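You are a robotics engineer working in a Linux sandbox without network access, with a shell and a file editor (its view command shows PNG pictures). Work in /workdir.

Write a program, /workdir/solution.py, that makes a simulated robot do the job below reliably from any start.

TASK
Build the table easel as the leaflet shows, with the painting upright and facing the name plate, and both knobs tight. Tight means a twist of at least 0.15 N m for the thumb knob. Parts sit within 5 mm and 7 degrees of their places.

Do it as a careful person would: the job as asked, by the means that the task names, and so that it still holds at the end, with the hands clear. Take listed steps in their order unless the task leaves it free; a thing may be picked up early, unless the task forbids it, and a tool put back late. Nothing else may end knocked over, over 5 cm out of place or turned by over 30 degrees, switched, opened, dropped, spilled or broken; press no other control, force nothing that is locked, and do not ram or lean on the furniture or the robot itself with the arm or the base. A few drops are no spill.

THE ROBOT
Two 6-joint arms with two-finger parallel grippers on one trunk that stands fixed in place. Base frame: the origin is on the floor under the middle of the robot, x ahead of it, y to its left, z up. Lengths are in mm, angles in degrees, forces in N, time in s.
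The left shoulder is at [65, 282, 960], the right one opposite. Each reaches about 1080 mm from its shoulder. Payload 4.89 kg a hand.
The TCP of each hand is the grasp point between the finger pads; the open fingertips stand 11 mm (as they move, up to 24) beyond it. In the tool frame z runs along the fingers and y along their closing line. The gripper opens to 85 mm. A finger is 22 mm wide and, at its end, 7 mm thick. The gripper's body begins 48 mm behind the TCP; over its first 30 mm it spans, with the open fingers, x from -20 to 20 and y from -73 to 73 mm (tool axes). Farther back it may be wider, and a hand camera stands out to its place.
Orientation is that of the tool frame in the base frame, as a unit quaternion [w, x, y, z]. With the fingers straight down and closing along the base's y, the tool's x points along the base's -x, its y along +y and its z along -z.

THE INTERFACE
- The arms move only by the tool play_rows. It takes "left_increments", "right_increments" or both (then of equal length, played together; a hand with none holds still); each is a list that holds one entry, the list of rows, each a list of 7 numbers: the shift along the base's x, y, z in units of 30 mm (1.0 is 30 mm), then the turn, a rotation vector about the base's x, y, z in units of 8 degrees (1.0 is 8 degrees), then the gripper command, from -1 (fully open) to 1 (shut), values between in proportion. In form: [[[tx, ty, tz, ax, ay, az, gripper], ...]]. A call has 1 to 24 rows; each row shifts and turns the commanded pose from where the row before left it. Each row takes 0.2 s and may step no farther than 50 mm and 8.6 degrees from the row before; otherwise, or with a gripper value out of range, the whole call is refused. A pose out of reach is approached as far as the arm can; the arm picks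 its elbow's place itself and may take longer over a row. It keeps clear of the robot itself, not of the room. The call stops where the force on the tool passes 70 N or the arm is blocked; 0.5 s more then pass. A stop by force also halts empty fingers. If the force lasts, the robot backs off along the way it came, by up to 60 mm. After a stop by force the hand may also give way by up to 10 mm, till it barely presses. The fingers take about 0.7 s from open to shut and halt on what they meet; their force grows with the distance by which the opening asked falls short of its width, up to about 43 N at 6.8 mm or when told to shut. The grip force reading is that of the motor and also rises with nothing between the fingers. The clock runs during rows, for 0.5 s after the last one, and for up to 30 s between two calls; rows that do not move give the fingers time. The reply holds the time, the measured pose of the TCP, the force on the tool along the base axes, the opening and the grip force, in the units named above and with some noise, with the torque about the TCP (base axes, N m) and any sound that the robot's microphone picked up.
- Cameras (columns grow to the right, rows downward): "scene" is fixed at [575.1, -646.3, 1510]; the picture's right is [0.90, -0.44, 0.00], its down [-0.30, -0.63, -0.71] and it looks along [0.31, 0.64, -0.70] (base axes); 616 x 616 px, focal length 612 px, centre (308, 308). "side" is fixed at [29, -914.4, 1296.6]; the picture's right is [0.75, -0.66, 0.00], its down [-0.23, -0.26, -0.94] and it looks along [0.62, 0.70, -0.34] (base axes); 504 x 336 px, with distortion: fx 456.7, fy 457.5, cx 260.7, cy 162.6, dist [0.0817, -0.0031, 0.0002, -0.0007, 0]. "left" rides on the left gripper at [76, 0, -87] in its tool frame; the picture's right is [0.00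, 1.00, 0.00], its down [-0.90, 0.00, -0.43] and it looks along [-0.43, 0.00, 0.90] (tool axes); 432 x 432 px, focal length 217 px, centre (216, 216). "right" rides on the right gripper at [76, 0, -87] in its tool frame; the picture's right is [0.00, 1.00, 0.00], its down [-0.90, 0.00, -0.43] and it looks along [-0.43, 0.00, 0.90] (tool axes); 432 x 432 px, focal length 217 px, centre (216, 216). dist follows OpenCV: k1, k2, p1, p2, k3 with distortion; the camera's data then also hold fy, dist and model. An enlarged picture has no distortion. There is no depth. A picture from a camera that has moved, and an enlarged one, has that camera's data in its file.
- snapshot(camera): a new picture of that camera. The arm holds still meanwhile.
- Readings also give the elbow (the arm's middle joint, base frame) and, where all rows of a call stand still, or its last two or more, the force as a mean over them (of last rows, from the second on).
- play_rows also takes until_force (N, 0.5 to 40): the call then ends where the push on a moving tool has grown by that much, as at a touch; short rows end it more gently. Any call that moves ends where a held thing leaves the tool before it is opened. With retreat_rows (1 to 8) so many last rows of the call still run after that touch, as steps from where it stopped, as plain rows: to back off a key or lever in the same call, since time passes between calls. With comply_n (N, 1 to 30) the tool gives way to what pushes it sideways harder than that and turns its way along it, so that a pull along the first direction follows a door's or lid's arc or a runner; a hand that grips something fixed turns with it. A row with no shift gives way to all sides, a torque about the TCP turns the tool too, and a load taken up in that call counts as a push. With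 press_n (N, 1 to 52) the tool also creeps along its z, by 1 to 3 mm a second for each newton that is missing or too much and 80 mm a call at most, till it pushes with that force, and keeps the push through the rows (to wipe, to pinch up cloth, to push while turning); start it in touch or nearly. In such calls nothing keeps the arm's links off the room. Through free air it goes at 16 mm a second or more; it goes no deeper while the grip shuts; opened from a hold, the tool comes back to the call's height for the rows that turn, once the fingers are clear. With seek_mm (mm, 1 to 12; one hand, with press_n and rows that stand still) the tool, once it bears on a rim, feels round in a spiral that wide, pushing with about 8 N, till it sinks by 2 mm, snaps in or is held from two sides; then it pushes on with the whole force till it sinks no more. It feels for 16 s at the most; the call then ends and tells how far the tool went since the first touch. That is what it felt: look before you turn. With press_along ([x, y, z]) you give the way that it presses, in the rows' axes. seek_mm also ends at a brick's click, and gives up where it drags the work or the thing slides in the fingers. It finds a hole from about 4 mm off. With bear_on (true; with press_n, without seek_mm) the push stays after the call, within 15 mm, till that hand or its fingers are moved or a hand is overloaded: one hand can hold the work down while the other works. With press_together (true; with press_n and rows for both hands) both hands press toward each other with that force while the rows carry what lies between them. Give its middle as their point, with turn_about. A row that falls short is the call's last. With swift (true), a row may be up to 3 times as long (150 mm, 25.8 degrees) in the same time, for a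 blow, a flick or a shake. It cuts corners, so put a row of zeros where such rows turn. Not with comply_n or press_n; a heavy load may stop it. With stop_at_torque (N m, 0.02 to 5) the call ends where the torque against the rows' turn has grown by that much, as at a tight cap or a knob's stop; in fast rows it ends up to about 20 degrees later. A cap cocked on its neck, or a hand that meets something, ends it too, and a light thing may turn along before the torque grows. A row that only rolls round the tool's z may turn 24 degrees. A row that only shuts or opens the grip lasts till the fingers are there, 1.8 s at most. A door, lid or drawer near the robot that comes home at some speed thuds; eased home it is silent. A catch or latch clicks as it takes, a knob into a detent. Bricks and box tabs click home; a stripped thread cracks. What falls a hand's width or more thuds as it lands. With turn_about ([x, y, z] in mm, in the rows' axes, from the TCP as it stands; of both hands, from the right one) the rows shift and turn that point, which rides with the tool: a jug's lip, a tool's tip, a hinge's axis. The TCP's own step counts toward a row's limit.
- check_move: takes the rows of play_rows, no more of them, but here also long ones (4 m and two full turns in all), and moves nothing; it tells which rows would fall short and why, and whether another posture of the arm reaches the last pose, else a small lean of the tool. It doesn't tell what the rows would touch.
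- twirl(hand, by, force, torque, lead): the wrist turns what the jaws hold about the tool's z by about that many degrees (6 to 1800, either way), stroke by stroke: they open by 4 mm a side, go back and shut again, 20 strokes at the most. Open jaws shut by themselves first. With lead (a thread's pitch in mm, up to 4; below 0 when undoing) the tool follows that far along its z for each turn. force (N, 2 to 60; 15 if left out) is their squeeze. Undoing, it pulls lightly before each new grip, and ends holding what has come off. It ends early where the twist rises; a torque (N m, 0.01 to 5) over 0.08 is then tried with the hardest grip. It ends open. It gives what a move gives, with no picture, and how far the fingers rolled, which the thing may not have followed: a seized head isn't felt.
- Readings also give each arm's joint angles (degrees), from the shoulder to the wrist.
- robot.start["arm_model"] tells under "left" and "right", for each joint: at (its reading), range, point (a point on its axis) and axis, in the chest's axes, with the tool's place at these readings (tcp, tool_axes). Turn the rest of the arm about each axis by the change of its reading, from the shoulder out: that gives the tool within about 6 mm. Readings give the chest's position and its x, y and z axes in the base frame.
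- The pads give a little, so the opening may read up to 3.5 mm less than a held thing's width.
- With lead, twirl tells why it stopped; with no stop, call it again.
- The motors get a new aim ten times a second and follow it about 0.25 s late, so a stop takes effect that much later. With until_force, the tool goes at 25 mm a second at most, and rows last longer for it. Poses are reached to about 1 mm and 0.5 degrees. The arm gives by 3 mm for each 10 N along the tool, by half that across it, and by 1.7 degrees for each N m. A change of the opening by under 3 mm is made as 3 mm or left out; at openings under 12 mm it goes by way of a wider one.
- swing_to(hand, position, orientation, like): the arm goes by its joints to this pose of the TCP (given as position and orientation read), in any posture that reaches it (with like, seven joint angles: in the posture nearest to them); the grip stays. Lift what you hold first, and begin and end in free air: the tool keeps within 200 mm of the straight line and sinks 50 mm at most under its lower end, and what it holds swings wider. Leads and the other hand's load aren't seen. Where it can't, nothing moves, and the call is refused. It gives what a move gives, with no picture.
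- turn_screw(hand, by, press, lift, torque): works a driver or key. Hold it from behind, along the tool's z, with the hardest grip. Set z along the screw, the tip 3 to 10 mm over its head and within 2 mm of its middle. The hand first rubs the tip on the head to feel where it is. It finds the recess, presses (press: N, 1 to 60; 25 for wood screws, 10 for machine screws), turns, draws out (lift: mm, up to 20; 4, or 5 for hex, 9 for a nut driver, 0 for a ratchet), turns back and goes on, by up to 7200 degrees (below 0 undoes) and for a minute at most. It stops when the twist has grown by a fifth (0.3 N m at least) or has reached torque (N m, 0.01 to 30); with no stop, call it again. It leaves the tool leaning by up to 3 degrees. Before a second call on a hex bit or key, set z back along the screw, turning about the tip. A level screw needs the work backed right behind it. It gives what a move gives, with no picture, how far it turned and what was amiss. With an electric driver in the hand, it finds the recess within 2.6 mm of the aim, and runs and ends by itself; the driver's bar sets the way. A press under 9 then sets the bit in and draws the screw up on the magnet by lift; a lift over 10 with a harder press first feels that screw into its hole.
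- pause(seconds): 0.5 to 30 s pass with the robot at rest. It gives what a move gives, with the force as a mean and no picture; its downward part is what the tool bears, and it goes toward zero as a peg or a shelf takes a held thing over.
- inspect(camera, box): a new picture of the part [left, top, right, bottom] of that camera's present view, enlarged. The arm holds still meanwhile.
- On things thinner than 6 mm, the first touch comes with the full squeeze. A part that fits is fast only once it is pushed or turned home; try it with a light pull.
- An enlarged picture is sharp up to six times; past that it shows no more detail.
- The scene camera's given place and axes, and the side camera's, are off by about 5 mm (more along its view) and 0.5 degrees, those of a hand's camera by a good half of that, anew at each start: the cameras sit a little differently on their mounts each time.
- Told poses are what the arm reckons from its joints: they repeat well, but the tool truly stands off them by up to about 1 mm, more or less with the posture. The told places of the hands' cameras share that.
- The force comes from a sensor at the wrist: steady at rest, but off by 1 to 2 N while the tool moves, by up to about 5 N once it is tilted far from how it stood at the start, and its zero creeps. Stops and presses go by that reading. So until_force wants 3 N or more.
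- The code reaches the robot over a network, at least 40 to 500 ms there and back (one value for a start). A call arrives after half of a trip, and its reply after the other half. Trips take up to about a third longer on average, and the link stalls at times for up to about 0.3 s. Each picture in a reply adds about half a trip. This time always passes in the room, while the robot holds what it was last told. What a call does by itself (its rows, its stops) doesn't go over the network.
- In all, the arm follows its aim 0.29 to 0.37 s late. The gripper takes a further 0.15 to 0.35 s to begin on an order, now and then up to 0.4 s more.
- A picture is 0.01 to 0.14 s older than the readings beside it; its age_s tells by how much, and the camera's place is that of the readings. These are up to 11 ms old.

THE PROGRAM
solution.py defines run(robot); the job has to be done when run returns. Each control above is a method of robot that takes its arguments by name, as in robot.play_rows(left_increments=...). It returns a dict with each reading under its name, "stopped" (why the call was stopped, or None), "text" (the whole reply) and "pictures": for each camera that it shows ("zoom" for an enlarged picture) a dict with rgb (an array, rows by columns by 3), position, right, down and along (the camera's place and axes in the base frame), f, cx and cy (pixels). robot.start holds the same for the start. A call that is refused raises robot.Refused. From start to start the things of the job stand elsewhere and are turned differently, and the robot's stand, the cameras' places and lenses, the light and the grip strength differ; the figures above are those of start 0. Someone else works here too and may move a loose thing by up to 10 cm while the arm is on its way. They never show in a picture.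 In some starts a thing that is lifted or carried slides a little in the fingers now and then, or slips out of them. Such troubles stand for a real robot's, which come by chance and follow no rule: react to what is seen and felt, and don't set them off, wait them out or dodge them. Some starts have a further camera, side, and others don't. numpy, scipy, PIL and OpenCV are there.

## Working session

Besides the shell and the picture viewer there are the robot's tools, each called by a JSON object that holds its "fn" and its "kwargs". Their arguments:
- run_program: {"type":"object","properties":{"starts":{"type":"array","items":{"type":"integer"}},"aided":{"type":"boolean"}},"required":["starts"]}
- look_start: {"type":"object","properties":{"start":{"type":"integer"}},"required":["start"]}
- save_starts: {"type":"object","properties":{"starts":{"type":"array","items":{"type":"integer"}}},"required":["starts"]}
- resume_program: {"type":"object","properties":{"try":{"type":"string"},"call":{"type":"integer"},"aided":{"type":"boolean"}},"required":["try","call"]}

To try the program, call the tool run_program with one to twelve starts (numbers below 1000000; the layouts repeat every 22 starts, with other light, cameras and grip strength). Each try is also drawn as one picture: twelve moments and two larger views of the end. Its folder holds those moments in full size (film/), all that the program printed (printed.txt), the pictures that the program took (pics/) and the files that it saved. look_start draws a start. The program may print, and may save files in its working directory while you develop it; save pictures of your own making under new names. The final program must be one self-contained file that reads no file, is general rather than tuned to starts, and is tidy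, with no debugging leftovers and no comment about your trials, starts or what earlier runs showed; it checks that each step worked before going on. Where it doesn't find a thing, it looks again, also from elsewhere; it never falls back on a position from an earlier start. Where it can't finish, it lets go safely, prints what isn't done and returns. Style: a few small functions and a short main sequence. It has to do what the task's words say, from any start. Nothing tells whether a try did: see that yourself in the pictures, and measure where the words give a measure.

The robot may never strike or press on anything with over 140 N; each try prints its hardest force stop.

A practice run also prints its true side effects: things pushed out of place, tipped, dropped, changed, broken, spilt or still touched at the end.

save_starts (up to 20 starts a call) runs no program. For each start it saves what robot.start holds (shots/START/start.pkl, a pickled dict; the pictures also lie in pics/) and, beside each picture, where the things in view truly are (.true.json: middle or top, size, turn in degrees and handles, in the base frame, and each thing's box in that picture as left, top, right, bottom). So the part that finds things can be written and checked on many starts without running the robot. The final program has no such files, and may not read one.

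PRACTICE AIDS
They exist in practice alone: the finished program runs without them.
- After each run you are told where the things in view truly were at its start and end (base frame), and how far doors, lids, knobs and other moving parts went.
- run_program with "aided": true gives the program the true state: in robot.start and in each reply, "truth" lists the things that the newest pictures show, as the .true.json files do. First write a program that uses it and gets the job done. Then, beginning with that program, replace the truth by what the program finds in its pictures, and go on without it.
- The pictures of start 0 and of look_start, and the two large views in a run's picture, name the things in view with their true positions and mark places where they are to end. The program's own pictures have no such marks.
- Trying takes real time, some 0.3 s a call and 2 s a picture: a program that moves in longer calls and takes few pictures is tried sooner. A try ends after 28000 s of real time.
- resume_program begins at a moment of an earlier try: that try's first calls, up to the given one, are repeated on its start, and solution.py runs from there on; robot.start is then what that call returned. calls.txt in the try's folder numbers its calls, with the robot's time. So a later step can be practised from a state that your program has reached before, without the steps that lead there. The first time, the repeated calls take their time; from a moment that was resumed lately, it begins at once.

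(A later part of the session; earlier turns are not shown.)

```bash
cd /workdir/dev; cat d_plan.py
```

```text
# ---------------------------------------------------------------- planning

SOCKET = 6.0                             # the sockets' floor above the table
# The leaflet's steps in order: each part's seat in the base's frame.
SEATS = {
    'post 1': (SPAN, POST_LINE, SOCKET), 'post 2': (-SPAN, POST_LINE, SOCKET),
    'collar 1': (SPAN, POST_LINE, 30), 'collar 2': (-SPAN, POST_LINE, 30),
    'ledge': (0, POST_LINE, 50),
    'painting': (0, POST_LINE, 56),
    'bar': (0, POST_LINE, 137),
    'rail': (0, POST_LINE, SOCKET + SHOULDER),
    'knob 1': (SPAN, POST_LINE, SOCKET + SHOULDER + 12), 'knob 2': (-SPAN, POST_LINE, SOCKET + SHOULDER + 12),
    'crest': (0, POST_LINE, SOCKET + SHOULDER + 3),
    'plate': (0, SLOT_LINE, 20),
}
# Heights above the table at which a part's underside is clear of everything that it goes onto.
ENTRY = {'post': 30, 'painting': 68, 'crest': SOCKET + SHOULDER + 12, 'plate': 30}
ENTRY.update(dict.fromkeys(('collar', 'ledge', 'bar', 'rail', 'knob'), SOCKET + 186))
# Turns about z under which a part looks the same.
ALIKE = {'post': (0, 90, 180, 270), 'collar': (0, 90, 180, 270), 'knob': range(0, 360, 30),
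         'ledge': (0, 180), 'bar': (0, 180), 'rail': (0, 180), 'crest': (0, 180)}
FLAT = ('collar', 'knob', 'ledge', 'bar', 'rail')
LIFT = 30.0


class Grip:
    """Where the tool stands in a part's frame, the width that it holds, and how awkward that is."""

    def __init__(self, point, yaw, lean, width, depth=None, floor=2.5, cost=0.0):
        s, c = abs(np.sin(np.radians(lean))), np.cos(np.radians(lean))
        if depth is None:                # as deep as the floor allows
            depth = (point[2] - floor - 11 * s) / c
        self.T = tool(point, yaw, lean) @ shift(z=depth - fingertip(width))
        self.lean, self.width, self.open = lean, width, min(width + 18, 85)
        self.cost = cost + abs(lean) / 10


def bar_grips(width, height):
    return [Grip((x, 0, height / 2), yaw, lean, width, cost=abs(x) / 20)
            for x in (0, -20, 20, -45, 45) for yaw in (0, 180) for lean in (0, 15, 30, -15, -30)]


def hole_grips(kind, y, hole):
    """Grips for dragging: a corner of one finger in a square hole, the other finger outside."""
    half, grips = SIZE[kind] / 2, []
    for end, lean in product((1, -1), (25, 35, 42)):
        s, c = np.sin(np.radians(lean)), np.cos(np.radians(lean))
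        for out, wall in ((end * X, half[0] - SPAN), (Y, half[1] - y), (-Y, half[1] + y)):
            width = wall - hole / 2
            for ahead in (np.cross(out, Z), np.cross(Z, out)):
                corner = ((end * SPAN, y, 2 * half[2] + 1.2 - hole * s * c) + out * (wall - width / 2)
                          + ahead * hole * (s * s - 0.5))
                yaw = np.degrees(np.arctan2(ahead[1], ahead[0]))
                grips.append(Grip(corner + 11 * (c * ahead + s * Z), yaw, lean, width, 0, cost=40 / width))
                grips[-1].open = width + 8
    return grips


GRIPS = {
    'post': [Grip((0, 0, SHOULDER - 18), yaw, lean, 14, 14) for yaw in ALIKE['post'] for lean in (0, 15, 30, 40)],
    'collar': [Grip((0, 0, 12), yaw, lean, 28) for yaw in ALIKE['collar'] for lean in (0, 20, 35, 42, -35, -42)],
    'knob': [Grip((0, 0, 11), yaw, lean, 26, floor=4 - abs(lean) / 25)
             for yaw in ALIKE['knob'] for lean in (0, 20, 38, -35)],
    'ledge': bar_grips(42, 18), 'bar': bar_grips(28, 16), 'rail': bar_grips(26, 12),
    'painting': [Grip((x, 0, 77), yaw, lean, 6, 13, cost=abs(x) / 20)
                 for x in (0, -30, 30) for yaw in (0, 180) for lean in (0, 15, 30)],
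    'crest': [Grip((0, 0, 42), yaw, lean, 12, 12) for yaw in (0, 180) for lean in (0, 15, 30, 40)]
    + [Grip((0, 0, 36), yaw, lean, 50, 10, cost=6) for yaw in (90, 270) for lean in (0, 25)],
    'plate': [Grip((0, 0, 25), 90, lean, 70, floor=13) for lean in (15, 22, 30, 40)]
    + [Grip((0, 0, 25), 270, -36, 70, floor=13)],
}
DRAGS = {'base': hole_grips('base', POST_LINE, 15), 'ledge': hole_grips('ledge', 0, 15.4),
         'bar': hole_grips('bar', 0, 15.4)}


# Points at which a fallen part may be pinched.
PINCHES = {kind: [(x, 0, SIZE[kind][2] / 2) for x in (0, -35, 35, -65, 65)] for kind in ('ledge', 'bar', 'rail')}
PINCHES |= {'post': [(0, 0, z) for z in (155, 140, 120, 90, 55, 20)], 'collar': [(0, 0, 10)], 'knob': [(0, 0, 11)],
            'crest': [(0, 0, 36)], 'plate': [(0, 0, 20)], 'painting': list(product((0, -54, 54), [0], (79, 45, 11)))}
# Turns that lay a part on the table in ways that it keeps, the most useful first, or on an edge to sink flat from.
RESTS = dict.fromkeys(FLAT, (0 * X, 90 * Y, -90 * Y, 90 * X, -90 * X, 180 * X, 50 * X, -50 * X))
RESTS |= {'post': RESTS['bar'][1:5], 'crest': (90 * X, -90 * X), 'plate': (0 * X, -90 * X, 90 * X, 180 * X)}
# The floors of the slots in which the painting can stand while the hand changes its grip.
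SLOTS = {'ledge': (0, 0, 6), 'panel block': (0, 35, 6)}
PAD = np.array([(x, 0, -z) for x, z in product(range(-10, 11, 2), range(1, 28, 2)) if abs(x) < z + 8])


@cache
def pinches(kind):
    """Tool poses in a part's frame, from all round it, each with the width that it holds."""
    poses, middle = [], Z * SIZE[kind][2] / 2
    for axis, frame in enumerate((turn(90 * Z), np.eye(4), turn(90 * X))):
        width = SIZE[kind][axis]
        for point, yaw, lean in product(PINCHES[kind] if width < 76 else [], (0, 180), range(0, 360, 15)):
            centre = np.where(np.arange(3) == axis, middle, point)
            poses.append((shift(*centre) @ frame @ tool((0, 0, 0), yaw, lean) @ shift(z=11 - fingertip(width)), width))
    return poses


def free_grips(kind, places):
    """Grips that suit a part in each of these places (pose, solids), as deep as what bears it allows."""
    body, margin = Solids([Part(kind, np.eye(4))]), min(2.2, SIZE[kind].min() / 5)
    for T, width in pinches(kind):
        upward = [pose[2, :3] @ T[:3, 2] for pose, _ in places]
        if max(upward) > (0.05 if kind == 'painting' else -0.4):
            continue
        for pose, solids in places * 2:
            room = solids.clearance(placed(pose @ T, np.r_[gripper(width), gripper(width + 8)]))
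            T = inv(pose) @ over(pose @ T, max(0, margin - room))
        pads = [carry(T, PAD + (0, side * (width / 2 - 1.5), fingertip(width))) for side in (1, -1)]
        cover = 4 * min((body.distance(pad) < 0).sum() for pad in pads)
        balls = np.vstack([placed(inv(pose) @ over(pose @ T, up), gripper(width + 4))
                           for (pose, _), up in product(places, (0, 12, 24))])
        if cover > 15 and (body.distance(balls[:, :3]) > balls[:, 3] + 1).all():
            cost = 300 / cover + norm(T[:3, 3] - Z * SIZE[kind][2] / 2) / 25 + sum(12 * (1 + u) ** 2 for u in upward)
            grip = Grip((0, 0, 0), 0, 0, width, 0, cost=cost + 10)
            grip.T = T
            yield grip


def strain(hand, poses, solids, opening):
    """How awkward these tool poses are for the arm; infinite if out of reach or in collision."""
    angles = [joints(hand.side, T) for T in poses]
    if any(q is None for q in angles):
        return np.inf
    room = min(hand.room(T, solids, opening) for T in poses)
    elbow, roll = np.degrees(min(q[2] for q in angles)), np.degrees(max(abs(q[5]) for q in angles))
    return np.inf if room < 2 else max(0, 35 - elbow) / 5 + (roll / 110) ** 3 + max(0, 6 - room)


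def plan_carry(cell, part, goal, rise, before, after, seating=True):
    """The best (cost, hand, grip, goal) to lift a part from among 'before' and lower it among 'after'.

    Without 'before', only the setting down is planned.
    """
    plain = not before or (upright(part.T) and upright(goal))
    best, grips = (np.inf, None, None, None), GRIPS[part.kind] if plain else []
    if not (seating and (plain or part.kind in (*FLAT, 'painting'))):
        grips = [*grips, *free_grips(part.kind, [(part.T, before), (goal, after)])]
    for grip, hand in product(grips, cell.hands):
        if grip.cost >= best[0] or (seating and part.kind == 'knob' and grip.lean):
            continue
        cost = grip.cost
        if before:
            cost += strain(hand, [over(part.T @ grip.T, z) for z in (0, LIFT)], before, grip.open)
        for yaw in ALIKE.get(part.kind, (0,)) if seating and before else (0,):
            if cost < best[0]:
                end = goal @ turn(yaw * Z)
                poses = [shift(z=z) @ end @ grip.T for z in np.linspace(0, rise, int(rise / 35) + 2)]
                total = cost + strain(hand, poses, after, min(grip.width + 8, 85))
                best = min(best, (total, hand, grip, end), key=lambda option: option[0])
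    return best


def plan_seating(cell, name, site, away=(), source=None):
    """plan_carry for a step, with the easel built up to it on this site and some parts away."""
    part, done = cell.parts[name], list(SEATS)[:list(SEATS).index(name)]
    built = [Part('base', site)] + [Part(cell.parts[n].kind, site @ shift(*SEATS[n])) for n in done]
    solids = Solids(built + cell.others(part, *away, *(cell.parts[n] for n in done + ['base'])))
    rise = ENTRY[part.kind] - SEATS[name][2] + 22
    source = source or (None if part in away else part)
    return plan_carry(cell, source or part, site @ shift(*SEATS[name]), rise, source and solids, solids)


def plan_drag(cell, part, goal, away=()):
    """The best (cost, hand, grip) to drag a part to the goal by one of its holes."""
    path, solids = [part.T] + line(part.T, goal, 30, 10), cell.solids(but=[part, *away])
    path += [shift(z=15) @ part.T, shift(z=15) @ goal]
    options = [(grip.cost + strain(hand, [T @ grip.T for T in path], solids, grip.open), hand, grip)
               for grip, hand in product(DRAGS[part.kind], cell.hands)]
    return min([(np.inf, None, None)] + options, key=lambda option: option[0])


def sweep(part, goal):
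    """The room that a part takes on its way to the goal."""
    return Solids([Part(part.kind, T) for T in [part.T] + line(part.T, goal, 20, 8)])


def reach(point):
    """How far a point lies from the nearer shoulder."""
    return np.hypot(point[0] - 60, abs(point[1]) - 420)


def on_table(cell, points, margin):
    return ((points[..., :2] > cell.table[0] + margin) & (points[..., :2] < cell.table[1] - margin)).all()


def choose_site(cell):
    """Where both arms can work on the base, and the parts that have to make way for it."""
    base, options = cell.parts['base'], []
    others = cell.others(base)
    outlines = [part.points() for part in others]
    spots = [shift(x, y, TABLE) @ turn((heading(base.T) + yaw) * Z)
             for x, y, yaw in product(range(660, 841, 20), range(-160, 161, 20), range(-90, 91, 15))]
    for site in [base.T] + spots:
        posts = carry(site, [SEATS['post 1'], SEATS['post 2']])
        left, right = (norm(posts[:, :2] - (60, y), axis=1) for y in (420, -420))
        stretch = max(left.mean(), right.mean(), np.minimum(left, right).max())
        if stretch > 870 or not on_table(cell, Part('base', site).points(), 8):
            continue
        swept = sweep(base, site)
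        tower = Solids([Part('rail', site @ shift(y=POST_LINE))])
        away = [part for part, outline in zip(others, outlines) if swept.distance(outline).min() < 10
                or (part.kind in FLAT and tower.distance(part.at()[None])[0] < 70)]
        if all(part.kind in FLAT for part in away):
            d, r = gap(base.T, site)
            cost = 10 * len(away) + norm(d) / 50 + norm(r) / 30 + max(0, max(stretch, right.max()) - 830) / 8
            options.append((cost, site, away))
    best, tried = (np.inf, None, None), 0
    for cost, site, away in sorted(options, key=lambda option: option[0]):
        if site is not base.T:
            cost += plan_drag(cell, base, site, away)[0]
        for name in ('plate', 'knob 1', 'knob 2', 'painting', 'crest', *list(SEATS)[:5], 'bar', 'rail'):
            if cost < best[0]:
                step = plan_seating(cell, name, site, away)[0]
                if np.isinf(step) and cell.parts[name].kind in FLAT:
                    step = 10 + plan_seating(cell, name, site, [*away, cell.parts[name]])[0]
                cost += step * 0.5
        best = min(best, (cost, site, away), key=lambda option: option[0])
        tried += np.isfinite(best[0])
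        if tried >= 12:
            break
    if best[1] is None:
        raise Trouble('there is no place for the base within reach of both arms')
    return best[1:]


def resting(kind, way):
    """A part turned this way and laid on the table's plane, with its middle over the origin."""
    part = Part(kind, turn(way))
    return shift(*-part.middle()[:2], TABLE - part.points()[:, 2].min()) @ part.T


def sunk_flat(part):
    """A part as it comes to lie after it is let go."""
    flat = shift(*part.middle()[:2], TABLE) @ turn(heading(part.T) * Z)
    return Part(part.kind, flat) if 0.2 < part.T[2, 2] < 0.9 else part


def free_spots(cell, part, lane, rest):
    """A part at places on the table, nearest first, that are free and off the lane."""
    taken, here = cell.solids(but=[part]), part.middle()
    pitch, margin, yaws = (25, 24, range(0, 360, 30)) if upright(rest) else (60, 45, range(0, 360, 45))
    if part.kind == 'knob' and upright(rest) and upright(part.T):
        yaws = (heading(part.T),)
    spots = [(np.hypot(x - here[0], y - here[1]) + abs((yaw - heading(part.T) + 180) % 360 - 180) / 2, x, y, yaw)
             for x, y, yaw in product(range(600, 976, pitch), range(-650, 651, pitch), yaws)]
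    for _, x, y, yaw in sorted(spots):
        spot = Part(part.kind, shift(x, y) @ turn(yaw * Z) @ rest)
        if reach((x, y)) < 940 and on_table(cell, spot.points(), margin):
            if min(taken.distance(spot.points()).min(), lane.distance(spot.points()).min()) > margin:
                yield spot


def can_turn(cell, part, rest, solids):
    """Whether a hand can take the part so as to lay it down in this way."""
    grips = free_grips(part.kind, [(part.T, solids), (rest, Solids([]))])
    return any(strain(hand, [part.T @ grip.T], solids, grip.open) < np.inf for grip in grips for hand in cell.hands)


def racks(cell):
    """The painting as it may stand in a slot, upright or on any other edge."""
    slots = [cell.parts[holder].T @ shift(*floor - TABLE * Z) for holder, floor in SLOTS.items()]
    return [Part('painting', slot @ turn(yaw * Z) @ resting('painting', roll * Y))
            for roll, slot, yaw in product((0, 90, -90, 180), slots, (0, 180))]


def shows_front(painting):
    """Whether the hands can see the painting's front, and so tell its top."""
    return painting.T[0, 1] > -0.5 and painting.T[2, 1] < 0.5


def plan_racking(cell, part, solids):
    """The first (spot, hand, grip) of the fewest moves into slots that make the painting ready to be seated."""
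    spots, queue = racks(cell), [(part, None)] * can_turn(cell, part, part.T, solids)
    for source, first in queue:
        for spot in [spot for spot in spots if shows_front(source) or shows_front(spot)]:
            _, hand, grip, _ = plan_carry(cell, source, spot.T, LIFT, solids, solids, seating=False)
            if hand:
                spots.remove(spot)
                queue.append((spot, first or (spot.T, hand, grip)))
                if upright(spot.T) and plan_seating(cell, 'painting', cell.parts['base'].T, source=spot)[1]:
                    return queue[-1][1]
    return None, None, None


def plan_relocation(cell, name, site, lane):
    """The (spot, hand, grip) that brings a part nearest to being seated; no hand means a drag, no spot a slide."""
    part, solids = cell.parts[name], cell.solids(but=[cell.parts[name]])
    if name == 'painting':
        return plan_racking(cell, part, solids)
    outlines = np.vstack([other.points() for other in cell.others(part)])
    rests = [resting(part.kind, way) for way in RESTS[part.kind]]
    rests = [rest for rest in rests if (upright(rest) and upright(part.T)) or can_turn(cell, part, rest, solids)]
    wishes = (lambda spot: upright(spot.T) and plan_seating(cell, name, site, source=spot)[0] < 9,
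              lambda spot: plan_seating(cell, name, site, source=spot)[1],
              lambda spot: not upright(spot.T) and can_turn(cell, spot, resting(part.kind, 0 * X), solids),
              lambda spot: norm(spot.middle() - part.middle()) > 50 and norm(spot.middle()[:2] - (60, 0)) < 800)
    for wish, rest in product(wishes, rests):
        for spot in islice((spot for spot in free_spots(cell, part, lane, rest) if wish(sunk_flat(spot))), 150):
            _, hand, grip, _ = plan_carry(cell, part, spot.T, LIFT, solids, solids, seating=False)
            if hand or (part.kind in DRAGS and upright(part.T) and upright(spot.T)
                        and sweep(part, spot.T).distance(outlines).min() > 8 and plan_drag(cell, part, spot.T)[1]):
                return spot.T, hand, grip
    return None, None, None


def presses(part):
    """Tool poses in a lying part's frame that set the fingertips on its top, each with its opening."""
    size, up = SIZE[part.kind], abs(part.T[2, :3]).argmax()
    along = np.where(np.arange(3) == up, 0, size).argmax()
    z, y = np.eye(3)[up] * np.sign(part.T[2, up]), np.eye(3)[along]
    face, opening = shift(*Z * size[2] / 2 + z * size[up] / 2), 80 if size[along] > 100 else 0
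    face[:3, :3] = np.c_[np.cross(y, z), y, z]
    spots = ((0, 0), (5, 0), (-5, 0), (0, size[along] / 9), (0, -size[along] / 9))
    for spot, lean, yaw in product(spots, (0, 25, -25, 40), (0, 180, 90, 270)):
        if yaw % 180 == 0 or opening == 0 or part.kind == 'painting':
            spread = opening if yaw % 180 == 0 else 0.7 * opening
            yield face @ tool((*spot, abs(lean) / 8), yaw, lean) @ shift(z=-fingertip(spread)), spread


def slide_goal(cell, part, solids):
    """A test of where a part's slide may end: in the open, or if it is too wide to span, over the table's edge."""
    points, middle = part.points(), part.middle()
    brink = Solids.front + 3 + np.ptp(points[:, 0]) / 6

    @cache
    def can_rack(y):
        return plan_racking(cell, Part(part.kind, shift(brink + 3 - middle[0], y - middle[1]) @ part.T), solids)[1]

    def over_edge(here):
        y = 30 * round(here[1] / 30)
        return (brink, y, here[2]) if norm(here[:2] - (brink, y)) < 7 and can_rack(y) else None

    def in_open(here):
        flat = (points - middle + here) * (1, 1, 0) + (TABLE + 8) * Z
        return here if solids.distance(flat).min() > 24 and on_table(cell, flat, 10) and reach(here) < 860 else None

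    return over_edge if part.kind == 'painting' and part.lies_flat() else in_open


def slide_path(cell, part, solids):
    """Poses by which a part slides round the solids to where it can be gripped; none if it is hemmed in."""
    points, middle, goal = part.points(), part.middle(), slide_goal(cell, part, solids)
    room, length = min(2, solids.distance(points).min() - 0.5), part.T[:3, SIZE[part.kind].argmax()]
    steps = 8 * turn(np.degrees(np.arctan2(length[1], length[0])) * Z)[:3, :2]
    top = part.T[:3, abs(part.T[2, :3]).argmax()]
    downhill = steps.T @ top / top[2]
    queue, seen = [(0, (0, 0), [])], set()
    while queue:
        cost, node, path = heappop(queue)
        if node in seen:
            continue
        seen.add(node)
        here = middle + steps @ node
        spare = solids.distance(points + here - middle).min()
        if path and (spare < room or not on_table(cell, here, 12)):
            continue
        if path and (end := goal(here)) is not None:
            return [shift(*place - middle) @ part.T for place in (*path, end)]
        cramped = (max(0, 100 - solids.distance(here[None] + 130 * Z)[0]) + max(0, reach(here) - 880)
                   + 3 * max(0, 18 - spare) + 40 * (not on_table(cell, here, 50)))
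        for step in product((-1, 0, 1), repeat=2):
            price = 3 * norm(step) + cramped / 5 + 15 * max(0, downhill @ step - 2)
            heappush(queue, (cost + price, tuple(np.add(node, step)), [*path, tuple(here)]))
    return []


def plan_slide(cell, part, path):
    """The (poses, hand, tool pose in the part's frame, opening) that slide a part farthest along a path."""
    solids = cell.solids(but=[part])
    options = [(list(takewhile(lambda T: hand.room(T @ press, solids, opening) > 3, path)), hand, press, opening)
               for (press, opening), hand in product(presses(part), cell.hands)]
    best = max(options, key=lambda option: len(option[0]))
    if len(best[0]) < 2:
        raise Trouble(f'the {part.kind} is out of reach')
    return best


def plan_shove(cell, part):
    """The (hand, tool pose, push) by which shut fingers send a leaning part onto the bare table; None if none do."""
    solids, everything, points, options = cell.solids(but=[part]), cell.solids(), part.points(), []
    flat, room = points * (1, 1, 0) + (TABLE + 3) * Z, min(0, solids.distance(points).min()) - 1.5
    for yaw in range(0, 360, 10):
        way, across = turn(yaw * Z)[:3, :2].T
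        free = takewhile(lambda d: solids.distance(points + d * way).min() > room
                         and on_table(cell, part.middle() + d * way, 25), range(0, 260, 10))
        length = next((d for d in free if solids.distance(flat + d * way).min() > 3), None)
        if length is not None:
            behind = points[(points - part.middle()) @ way < 0]
            back = behind[np.argsort(abs((behind - part.middle()) @ across))[:4]]
            square = abs(way @ part.T[:3, :3]).max() / norm(part.T[:2, :3], axis=0)[abs(way @ part.T[:3, :3]).argmax()]
            options.append((length + 600 * (1 - square), yaw, length + 25, way, back.mean(0)))
    for _, yaw, length, way, back in sorted(options):
        heights = np.arange(TABLE + 3, back[2] - 1, 3)
        for height, lean, roll, hand in product(heights, (0, 20, -20), (90, 270, 0, 180), cell.hands):
            start = tool((*(back - 20 * way)[:2], height + abs(lean) / 8), yaw + roll, lean) @ shift(z=-fingertip(0))
            if hand.room(start, everything, 0) > 2 and all(
                    hand.room(shift(*d * way) @ start, solids, 0) > 2 for d in range(length, 0, -10)):
                return hand, start, length * way
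    return None
```

```bash
cd /workdir/dev; cat e_lost.py g_main.py
```

```text
# ---------------------------------------------------------------- finding a part that has fallen

# The searched space: mm a cell, mm to either side, number of heights, number of edge directions.
VOXEL, FIELD, LEVELS, WAYS = 3, 252, 48, 8


def ground_edges(view, ground, others):
    """How clear an edge of each direction is in the view, laid onto the table's plane; known edges left out."""
    pixels, known = view.project(ground), np.zeros(view.rgb.shape[:2], np.uint8)
    for part in others:
        known[tuple(np.rint(view.project(visible_edges(part, view, others)[0])).astype(int).T[::-1])] = 1
    known = cv2.remap(cv2.dilate(known, None, iterations=2), pixels.astype(np.float32), None, cv2.INTER_NEAREST)
    dx, dy = np.gradient(cv2.GaussianBlur(view.sample(pixels), None, 0.8), axis=(0, 1))
    xx, xy, yy = (cv2.GaussianBlur((a * b).sum(2), None, 1.0) for a, b in ((dx, dx), (dx, dy), (dy, dy)))
    angles = np.arange(WAYS) * 2 * np.pi / WAYS
    across = np.maximum([(yy - xx) * np.cos(a) - 2 * xy * np.sin(a) - 0.6 * (xx + yy) for a in angles], 0)
    return (255 * across / (across + 8 * np.median(xx + yy) + 4) * (1 - known)).astype(np.uint8)


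def strange_edges(views, centre, others):
    """Edges round a point that stand off the table and belong to no known part: [direction, height, x, y]."""
    steps, volume = np.arange(-FIELD, FIELD) + 0.5, []
    ground = centre + np.dstack([*np.meshgrid(steps, steps, indexing='ij'), np.zeros((2 * FIELD, 2 * FIELD))])
    maps = np.array([ground_edges(view, ground, others) for view in views])
    maps -= maps.min(0)
    for z in np.arange(LEVELS) * VOXEL:
        planes = []
        for view, edges in zip(views, maps):
            x, y, height = view.eye[:3, 3] - centre
            warp = np.c_[(1 - z / height) * np.eye(2), z / height * (np.array([y, x]) + FIELD)]
            planes.append([cv2.dilate(cv2.warpAffine(e, warp, e.shape), None)[1::VOXEL, 1::VOXEL] for e in edges])
        volume.append(np.sort(planes, axis=0)[(len(views) - 1) // 2])
    return maximum_filter(np.stack(volume, 1), (1, 3, 3, 3))


def attitude_steps(kind):
    """A turn that lays the part's length along x, and fine enough steps of roll, pitch and yaw (degrees)."""
    length = SIZE[kind].max()
    steps = (30, 10, 3) if length > 150 else (22.5, 15, 6) if length > 100 else (22.5, 22.5, 15)
    return turn((90 if kind == 'post' else 0) * Y), steps


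def rough_poses(kind, volume, centre):
    """Poses that lay a part's upper edges on the strange edges: the best level ones, and distinct leaning ones."""
    level, (roll, pitch, yaw) = attitude_steps(kind)
    samples, found = EDGES[kind][::max(4, len(EDGES[kind]) // 220)], []
    windows = sliding_window_view(np.pad(volume, ((0, 0), (0, 44), (0, 0), (0, 0))), (13, 86, 86), (1, 2, 3))
    steepest = 40 if yaw < 5 else 90
    for r, p in product(np.arange(0, 360, roll), np.arange(-steepest, steepest + 1, pitch)):
        T = turn(p * Y) @ turn(r * X) @ level @ shift(z=-SIZE[kind][2] / 2)
        T = shift(z=-carry(T, samples[:, :3])[:, 2].min()) @ T
        points, ways = carry(T, samples[:, :3]), samples[:, 3:6] @ T[:3, :3].T
        low, high = np.sort([samples[:, k:k + 3] @ T[2, :3] for k in (6, 9)], axis=0)
        upper = (high > 0.2) & ((low < 0.1) | (samples[:, 12] == 0)) & (abs(ways[:, 2]) < 0.8 * norm(ways, axis=1))
        upper &= ~Solids([Part(kind, T)]).hide(2000 * Z, points)
        for angle in np.arange(0, 360, yaw):
            R = turn(angle * Z)
            x, y, z = np.rint(carry(R, points[upper]) / VOXEL).astype(int).T
            way = np.arctan2(ways[upper, 1], ways[upper, 0]) + np.radians(angle)
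            way = np.rint(way * WAYS / np.pi).astype(int) % WAYS
            score = windows[way, z, x + 41, y + 41, ::2].sum(0, dtype=np.uint16)
            k, i, j = np.unravel_index(score.argmax(), score.shape)
            place = centre + VOXEL * np.array([i - 42.5, j - 42.5, 2 * k])
            found.append((int(score[k, i, j]) - 70 * len(x), shift(*place) @ R @ T))
    found.sort(key=lambda option: -option[0])
    level, leaning = {}, []
    for _, T in found:
        if abs(T[2, :3]).max() > 0.9999:
            level.setdefault(tuple(np.rint(T[2, :3])), T)
        elif len(leaning) < 10:
            box = carry(T, OUTLINE[kind][::5])
            leaning += [T] * all(Solids([Part(kind, old)]).distance(box).max() > 5 for old in leaning)
    return [*level.values(), *leaning]


def borne(part, others):
    """Whether a part's middle lies over the places where it touches the table or other parts."""
    own, theirs = (np.vstack([carry(p.T, EDGES[p.kind][::3, :3]) for p in group]) for group in ([part], others))
    own = own[np.minimum(Solids(others).distance(own), own[:, 2] - TABLE) < 3]
    touching = np.r_[own, theirs[Solids([part]).distance(theirs) < 3]]
    return ((touching - part.middle()) @ circle(1, 0).T).max(0, initial=-9).min() > -5


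def stands_out(part, views):
    """Whether the views show another colour on a part than on the table round it."""
    core = (part.points() + part.middle()) / 2
    ring = np.r_[part.middle()[:2], TABLE] + np.vstack([circle(r, 0) for r in (50, 90, 130)])
    inner, outer = (np.median([view.sample(view.project(points)) for view in views], axis=1) for points in (core, ring))
    return norm(np.median(2 * np.log(inner / outer), axis=0) @ HUES / SPREAD) > 0.7


def settle(part, views, others, scale):
    """Fits a part in all six freedoms, and gives the number of its visible edge points and how credible it is."""
    level, steps = attitude_steps(part.kind)
    along = (part.T @ inv(level))[:3, 0]
    side = np.cross(Z + 0.01 * X, along) / norm(np.cross(Z + 0.01 * X, along))
    turns = [twist(axis=0.7 * scale * step * axis, about=part.middle())
             for step, axis in zip(steps, (along, side, np.cross(along, side)))]
    fit(part, views, others, [twist(5 * scale * e) for e in (X, Y, Z)] + turns, 2)
    core = part.middle() + np.outer((-0.3, 0, 0.3), SIZE[part.kind].max() * along)
    solids = Solids(other for other in others if 3 * SIZE[other.kind].max() > SIZE[part.kind].max()
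                    and (other.kind != 'post' or part.kind == 'post'))
    if solids.distance(core).min() < -1 or part.points()[:, 2].min() < TABLE - 3.5:
        return 0, 0.0
    doubt = 0.08 * (not borne(part, others)) + 0.15 * (not stands_out(part, views))
    return sum(len(visible_edges(part, view, others)[0]) for view in views), match(part, views, others) - doubt


def blank_out(volume, centre, points):
    """Clears the strange edges round these points, at all heights."""
    for i, j in np.rint((points - centre)[:, :2] / VOXEL + FIELD / VOXEL).astype(int).clip(3):
        volume[:, :, i - 3:i + 4, j - 3:j + 4] = 0


def aligned(view, part, others):
    """The view shifted by the little that its camera's place is off, as judged by a part that it shows."""
    guess, view = copy(part), copy(view)
    fit(guess, [view], others, [twist(1.5 * view.eye[:3, k]) for k in (0, 1)], 1)
    view.eye = part.T @ inv(guess.T) @ view.eye
    return view


def painted(part, views, others):
    """How well the views show the painting's flowers, sun and soil where its pose has them; 0 from behind."""
    paint = np.array([(-42, -3, 54), (-9, -3, 42), (36, -3, 62), (0, -3, 12), (40, -3, 12)])
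    points, contrasts = carry(part.T, np.r_[paint, paint * (-1, 1, -1) + 90 * Z]), []
    for view in views:
        eye = view.eye[:3, 3]
        if (part.middle() - eye) @ part.T[:3, 1] > 0.15 * norm(part.middle() - eye):
            seen = (view.shows(points) & ~Solids(others).hide(eye, points)).reshape(2, -1).all(0)
            blue = np.log(view.sample(view.project(points))[:, 2]).reshape(2, -1)
            contrasts += list((blue[1] - blue[0])[seen])
    return np.median(contrasts) - 0.15 if contrasts else 0.0


def best_flip(part, views, others, expected):
    """Of the half turns of a part the one that the views bear out; in doubt the nearest to what is expected."""
    options = []
    for axis in (0 * X, 180 * X, 180 * Y, 180 * Z):
        flip = Part(part.kind, part.T @ turn(axis, Z * SIZE[part.kind][2] / 2))
        count, quality = settle(flip, views, others, 0.5)
        bonus = painted(flip, views, others) if part.kind == 'painting' else 0
        bonus += 0.012 * (flip.T * expected)[:3, :3].sum()
        options.append((count * (quality - 0.28 + bonus), quality, flip))
    return max(options, key=lambda option: option[0])[1:]


def merit(part, views, others, scale):
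    count, quality = settle(part, views, others, scale)
    return count * (quality - 0.45) if count > 100 else -1e9


def find_fallen(last, guesses, views, centre, others, slack):
    """Yields a part in the poses near a point that the views bear out, or nearly so with some slack."""
    volume, least = strange_edges(views, centre, others), (0.72 if SIZE[last.kind].max() > 100 else 0.62) - slack
    for _ in range(2):
        parts = [Part(last.kind, T) for T in guesses + rough_poses(last.kind, volume, centre)]
        parts.sort(key=lambda part: -merit(part, views, others, 1.0))
        options = [(part, [aligned(view, part, others) for view in views]) for part in parts[:5]]
        part, trued = max(options, key=lambda option: merit(*option, others, 0.5))
        quality, part = best_flip(part, trued, others, last.T)
        if quality > least and sum(match(part, [view], others) > 0.6 - slack for view in trued) > 1:
            yield bedded(part, others)
        blank_out(volume, centre, np.vstack([part.points() for part in parts]))
        guesses = []


def bedded(part, others):
    """The part laid level and onto what bears it, as far as that lies within the doubt of a fit."""
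    kind, middle = part.kind, Z * SIZE[part.kind][2] / 2
    if kind in ('collar', 'rail') and part.T[2, 2] < 0:
        part.T = part.T @ turn(180 * X, middle)
    if kind == 'knob' and abs(part.T[2, 2]) < 0.99:
        part.T = part.T @ turn(-np.degrees(np.arctan2(*part.T[2, :2])) * Z)
    axis = abs(part.T[2, :3]).argmax()
    level = Part(kind, turn(np.degrees(np.cross(part.T[:3, axis], Z)) / part.T[2, axis], part.middle()) @ part.T)
    if norm(level.points() - part.points(), axis=1).max() < 2.2:
        part = level
    tops = [other.points()[:, 2].max() for other in others if Solids([other]).distance(part.points()).min() < 4]
    drop = min(part.points()[:, 2].min() - np.array([TABLE, *tops]), key=abs)
    return Part(kind, shift(z=-drop * (abs(drop) < 2.5)) @ part.T)


# ---------------------------------------------------------------- the whole job

def clear_hands(cell):
    """Puts back whatever is held, and takes both hands away from the table."""
    for hand in cell.hands:
        if hand.held:
            put_down(hand, hand.source)
    for hand in sorted(cell.hands, key=lambda hand: -norm((hand.aim - hand.home)[:3, 3])):
        hand.travel(hand.home)
        hand.open(85)


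def see_through(cell, step, *names):
    """Does a step; after a mishap it looks over the table anew, finds what has strayed and tries again."""
    for _ in range(6):
        try:
            return step(cell, *names)
        except Trouble as trouble:
            print(f'Trying again: {trouble}.')
            strays = {name: cell.parts[name] for name in SEATS if name in names or cell.parts[name] is trouble.lost}
            clear_hands(cell)
            take_stock(cell, strays)
            for name, last in strays.items():
                search(cell, name, last)
            if names and in_seat(cell, *names):
                return cell.seated.extend(names)
    raise Trouble('the same step went wrong six times')


def run(robot):
    cell = Cell(robot)
    try:
        for hand in cell.hands:
            calibrate(hand)
        take_stock(cell)
        see_through(cell, place_base)
        for name in SEATS:
            see_through(cell, install, name)
        clear_hands(cell)
        print('The easel is built.')
    except (Trouble, robot.Refused) as trouble:
        print(f'Not done: {", ".join(name for name in SEATS if name not in cell.seated)} ({trouble}).')
        with suppress(Trouble, robot.Refused):
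            clear_hands(cell)
```

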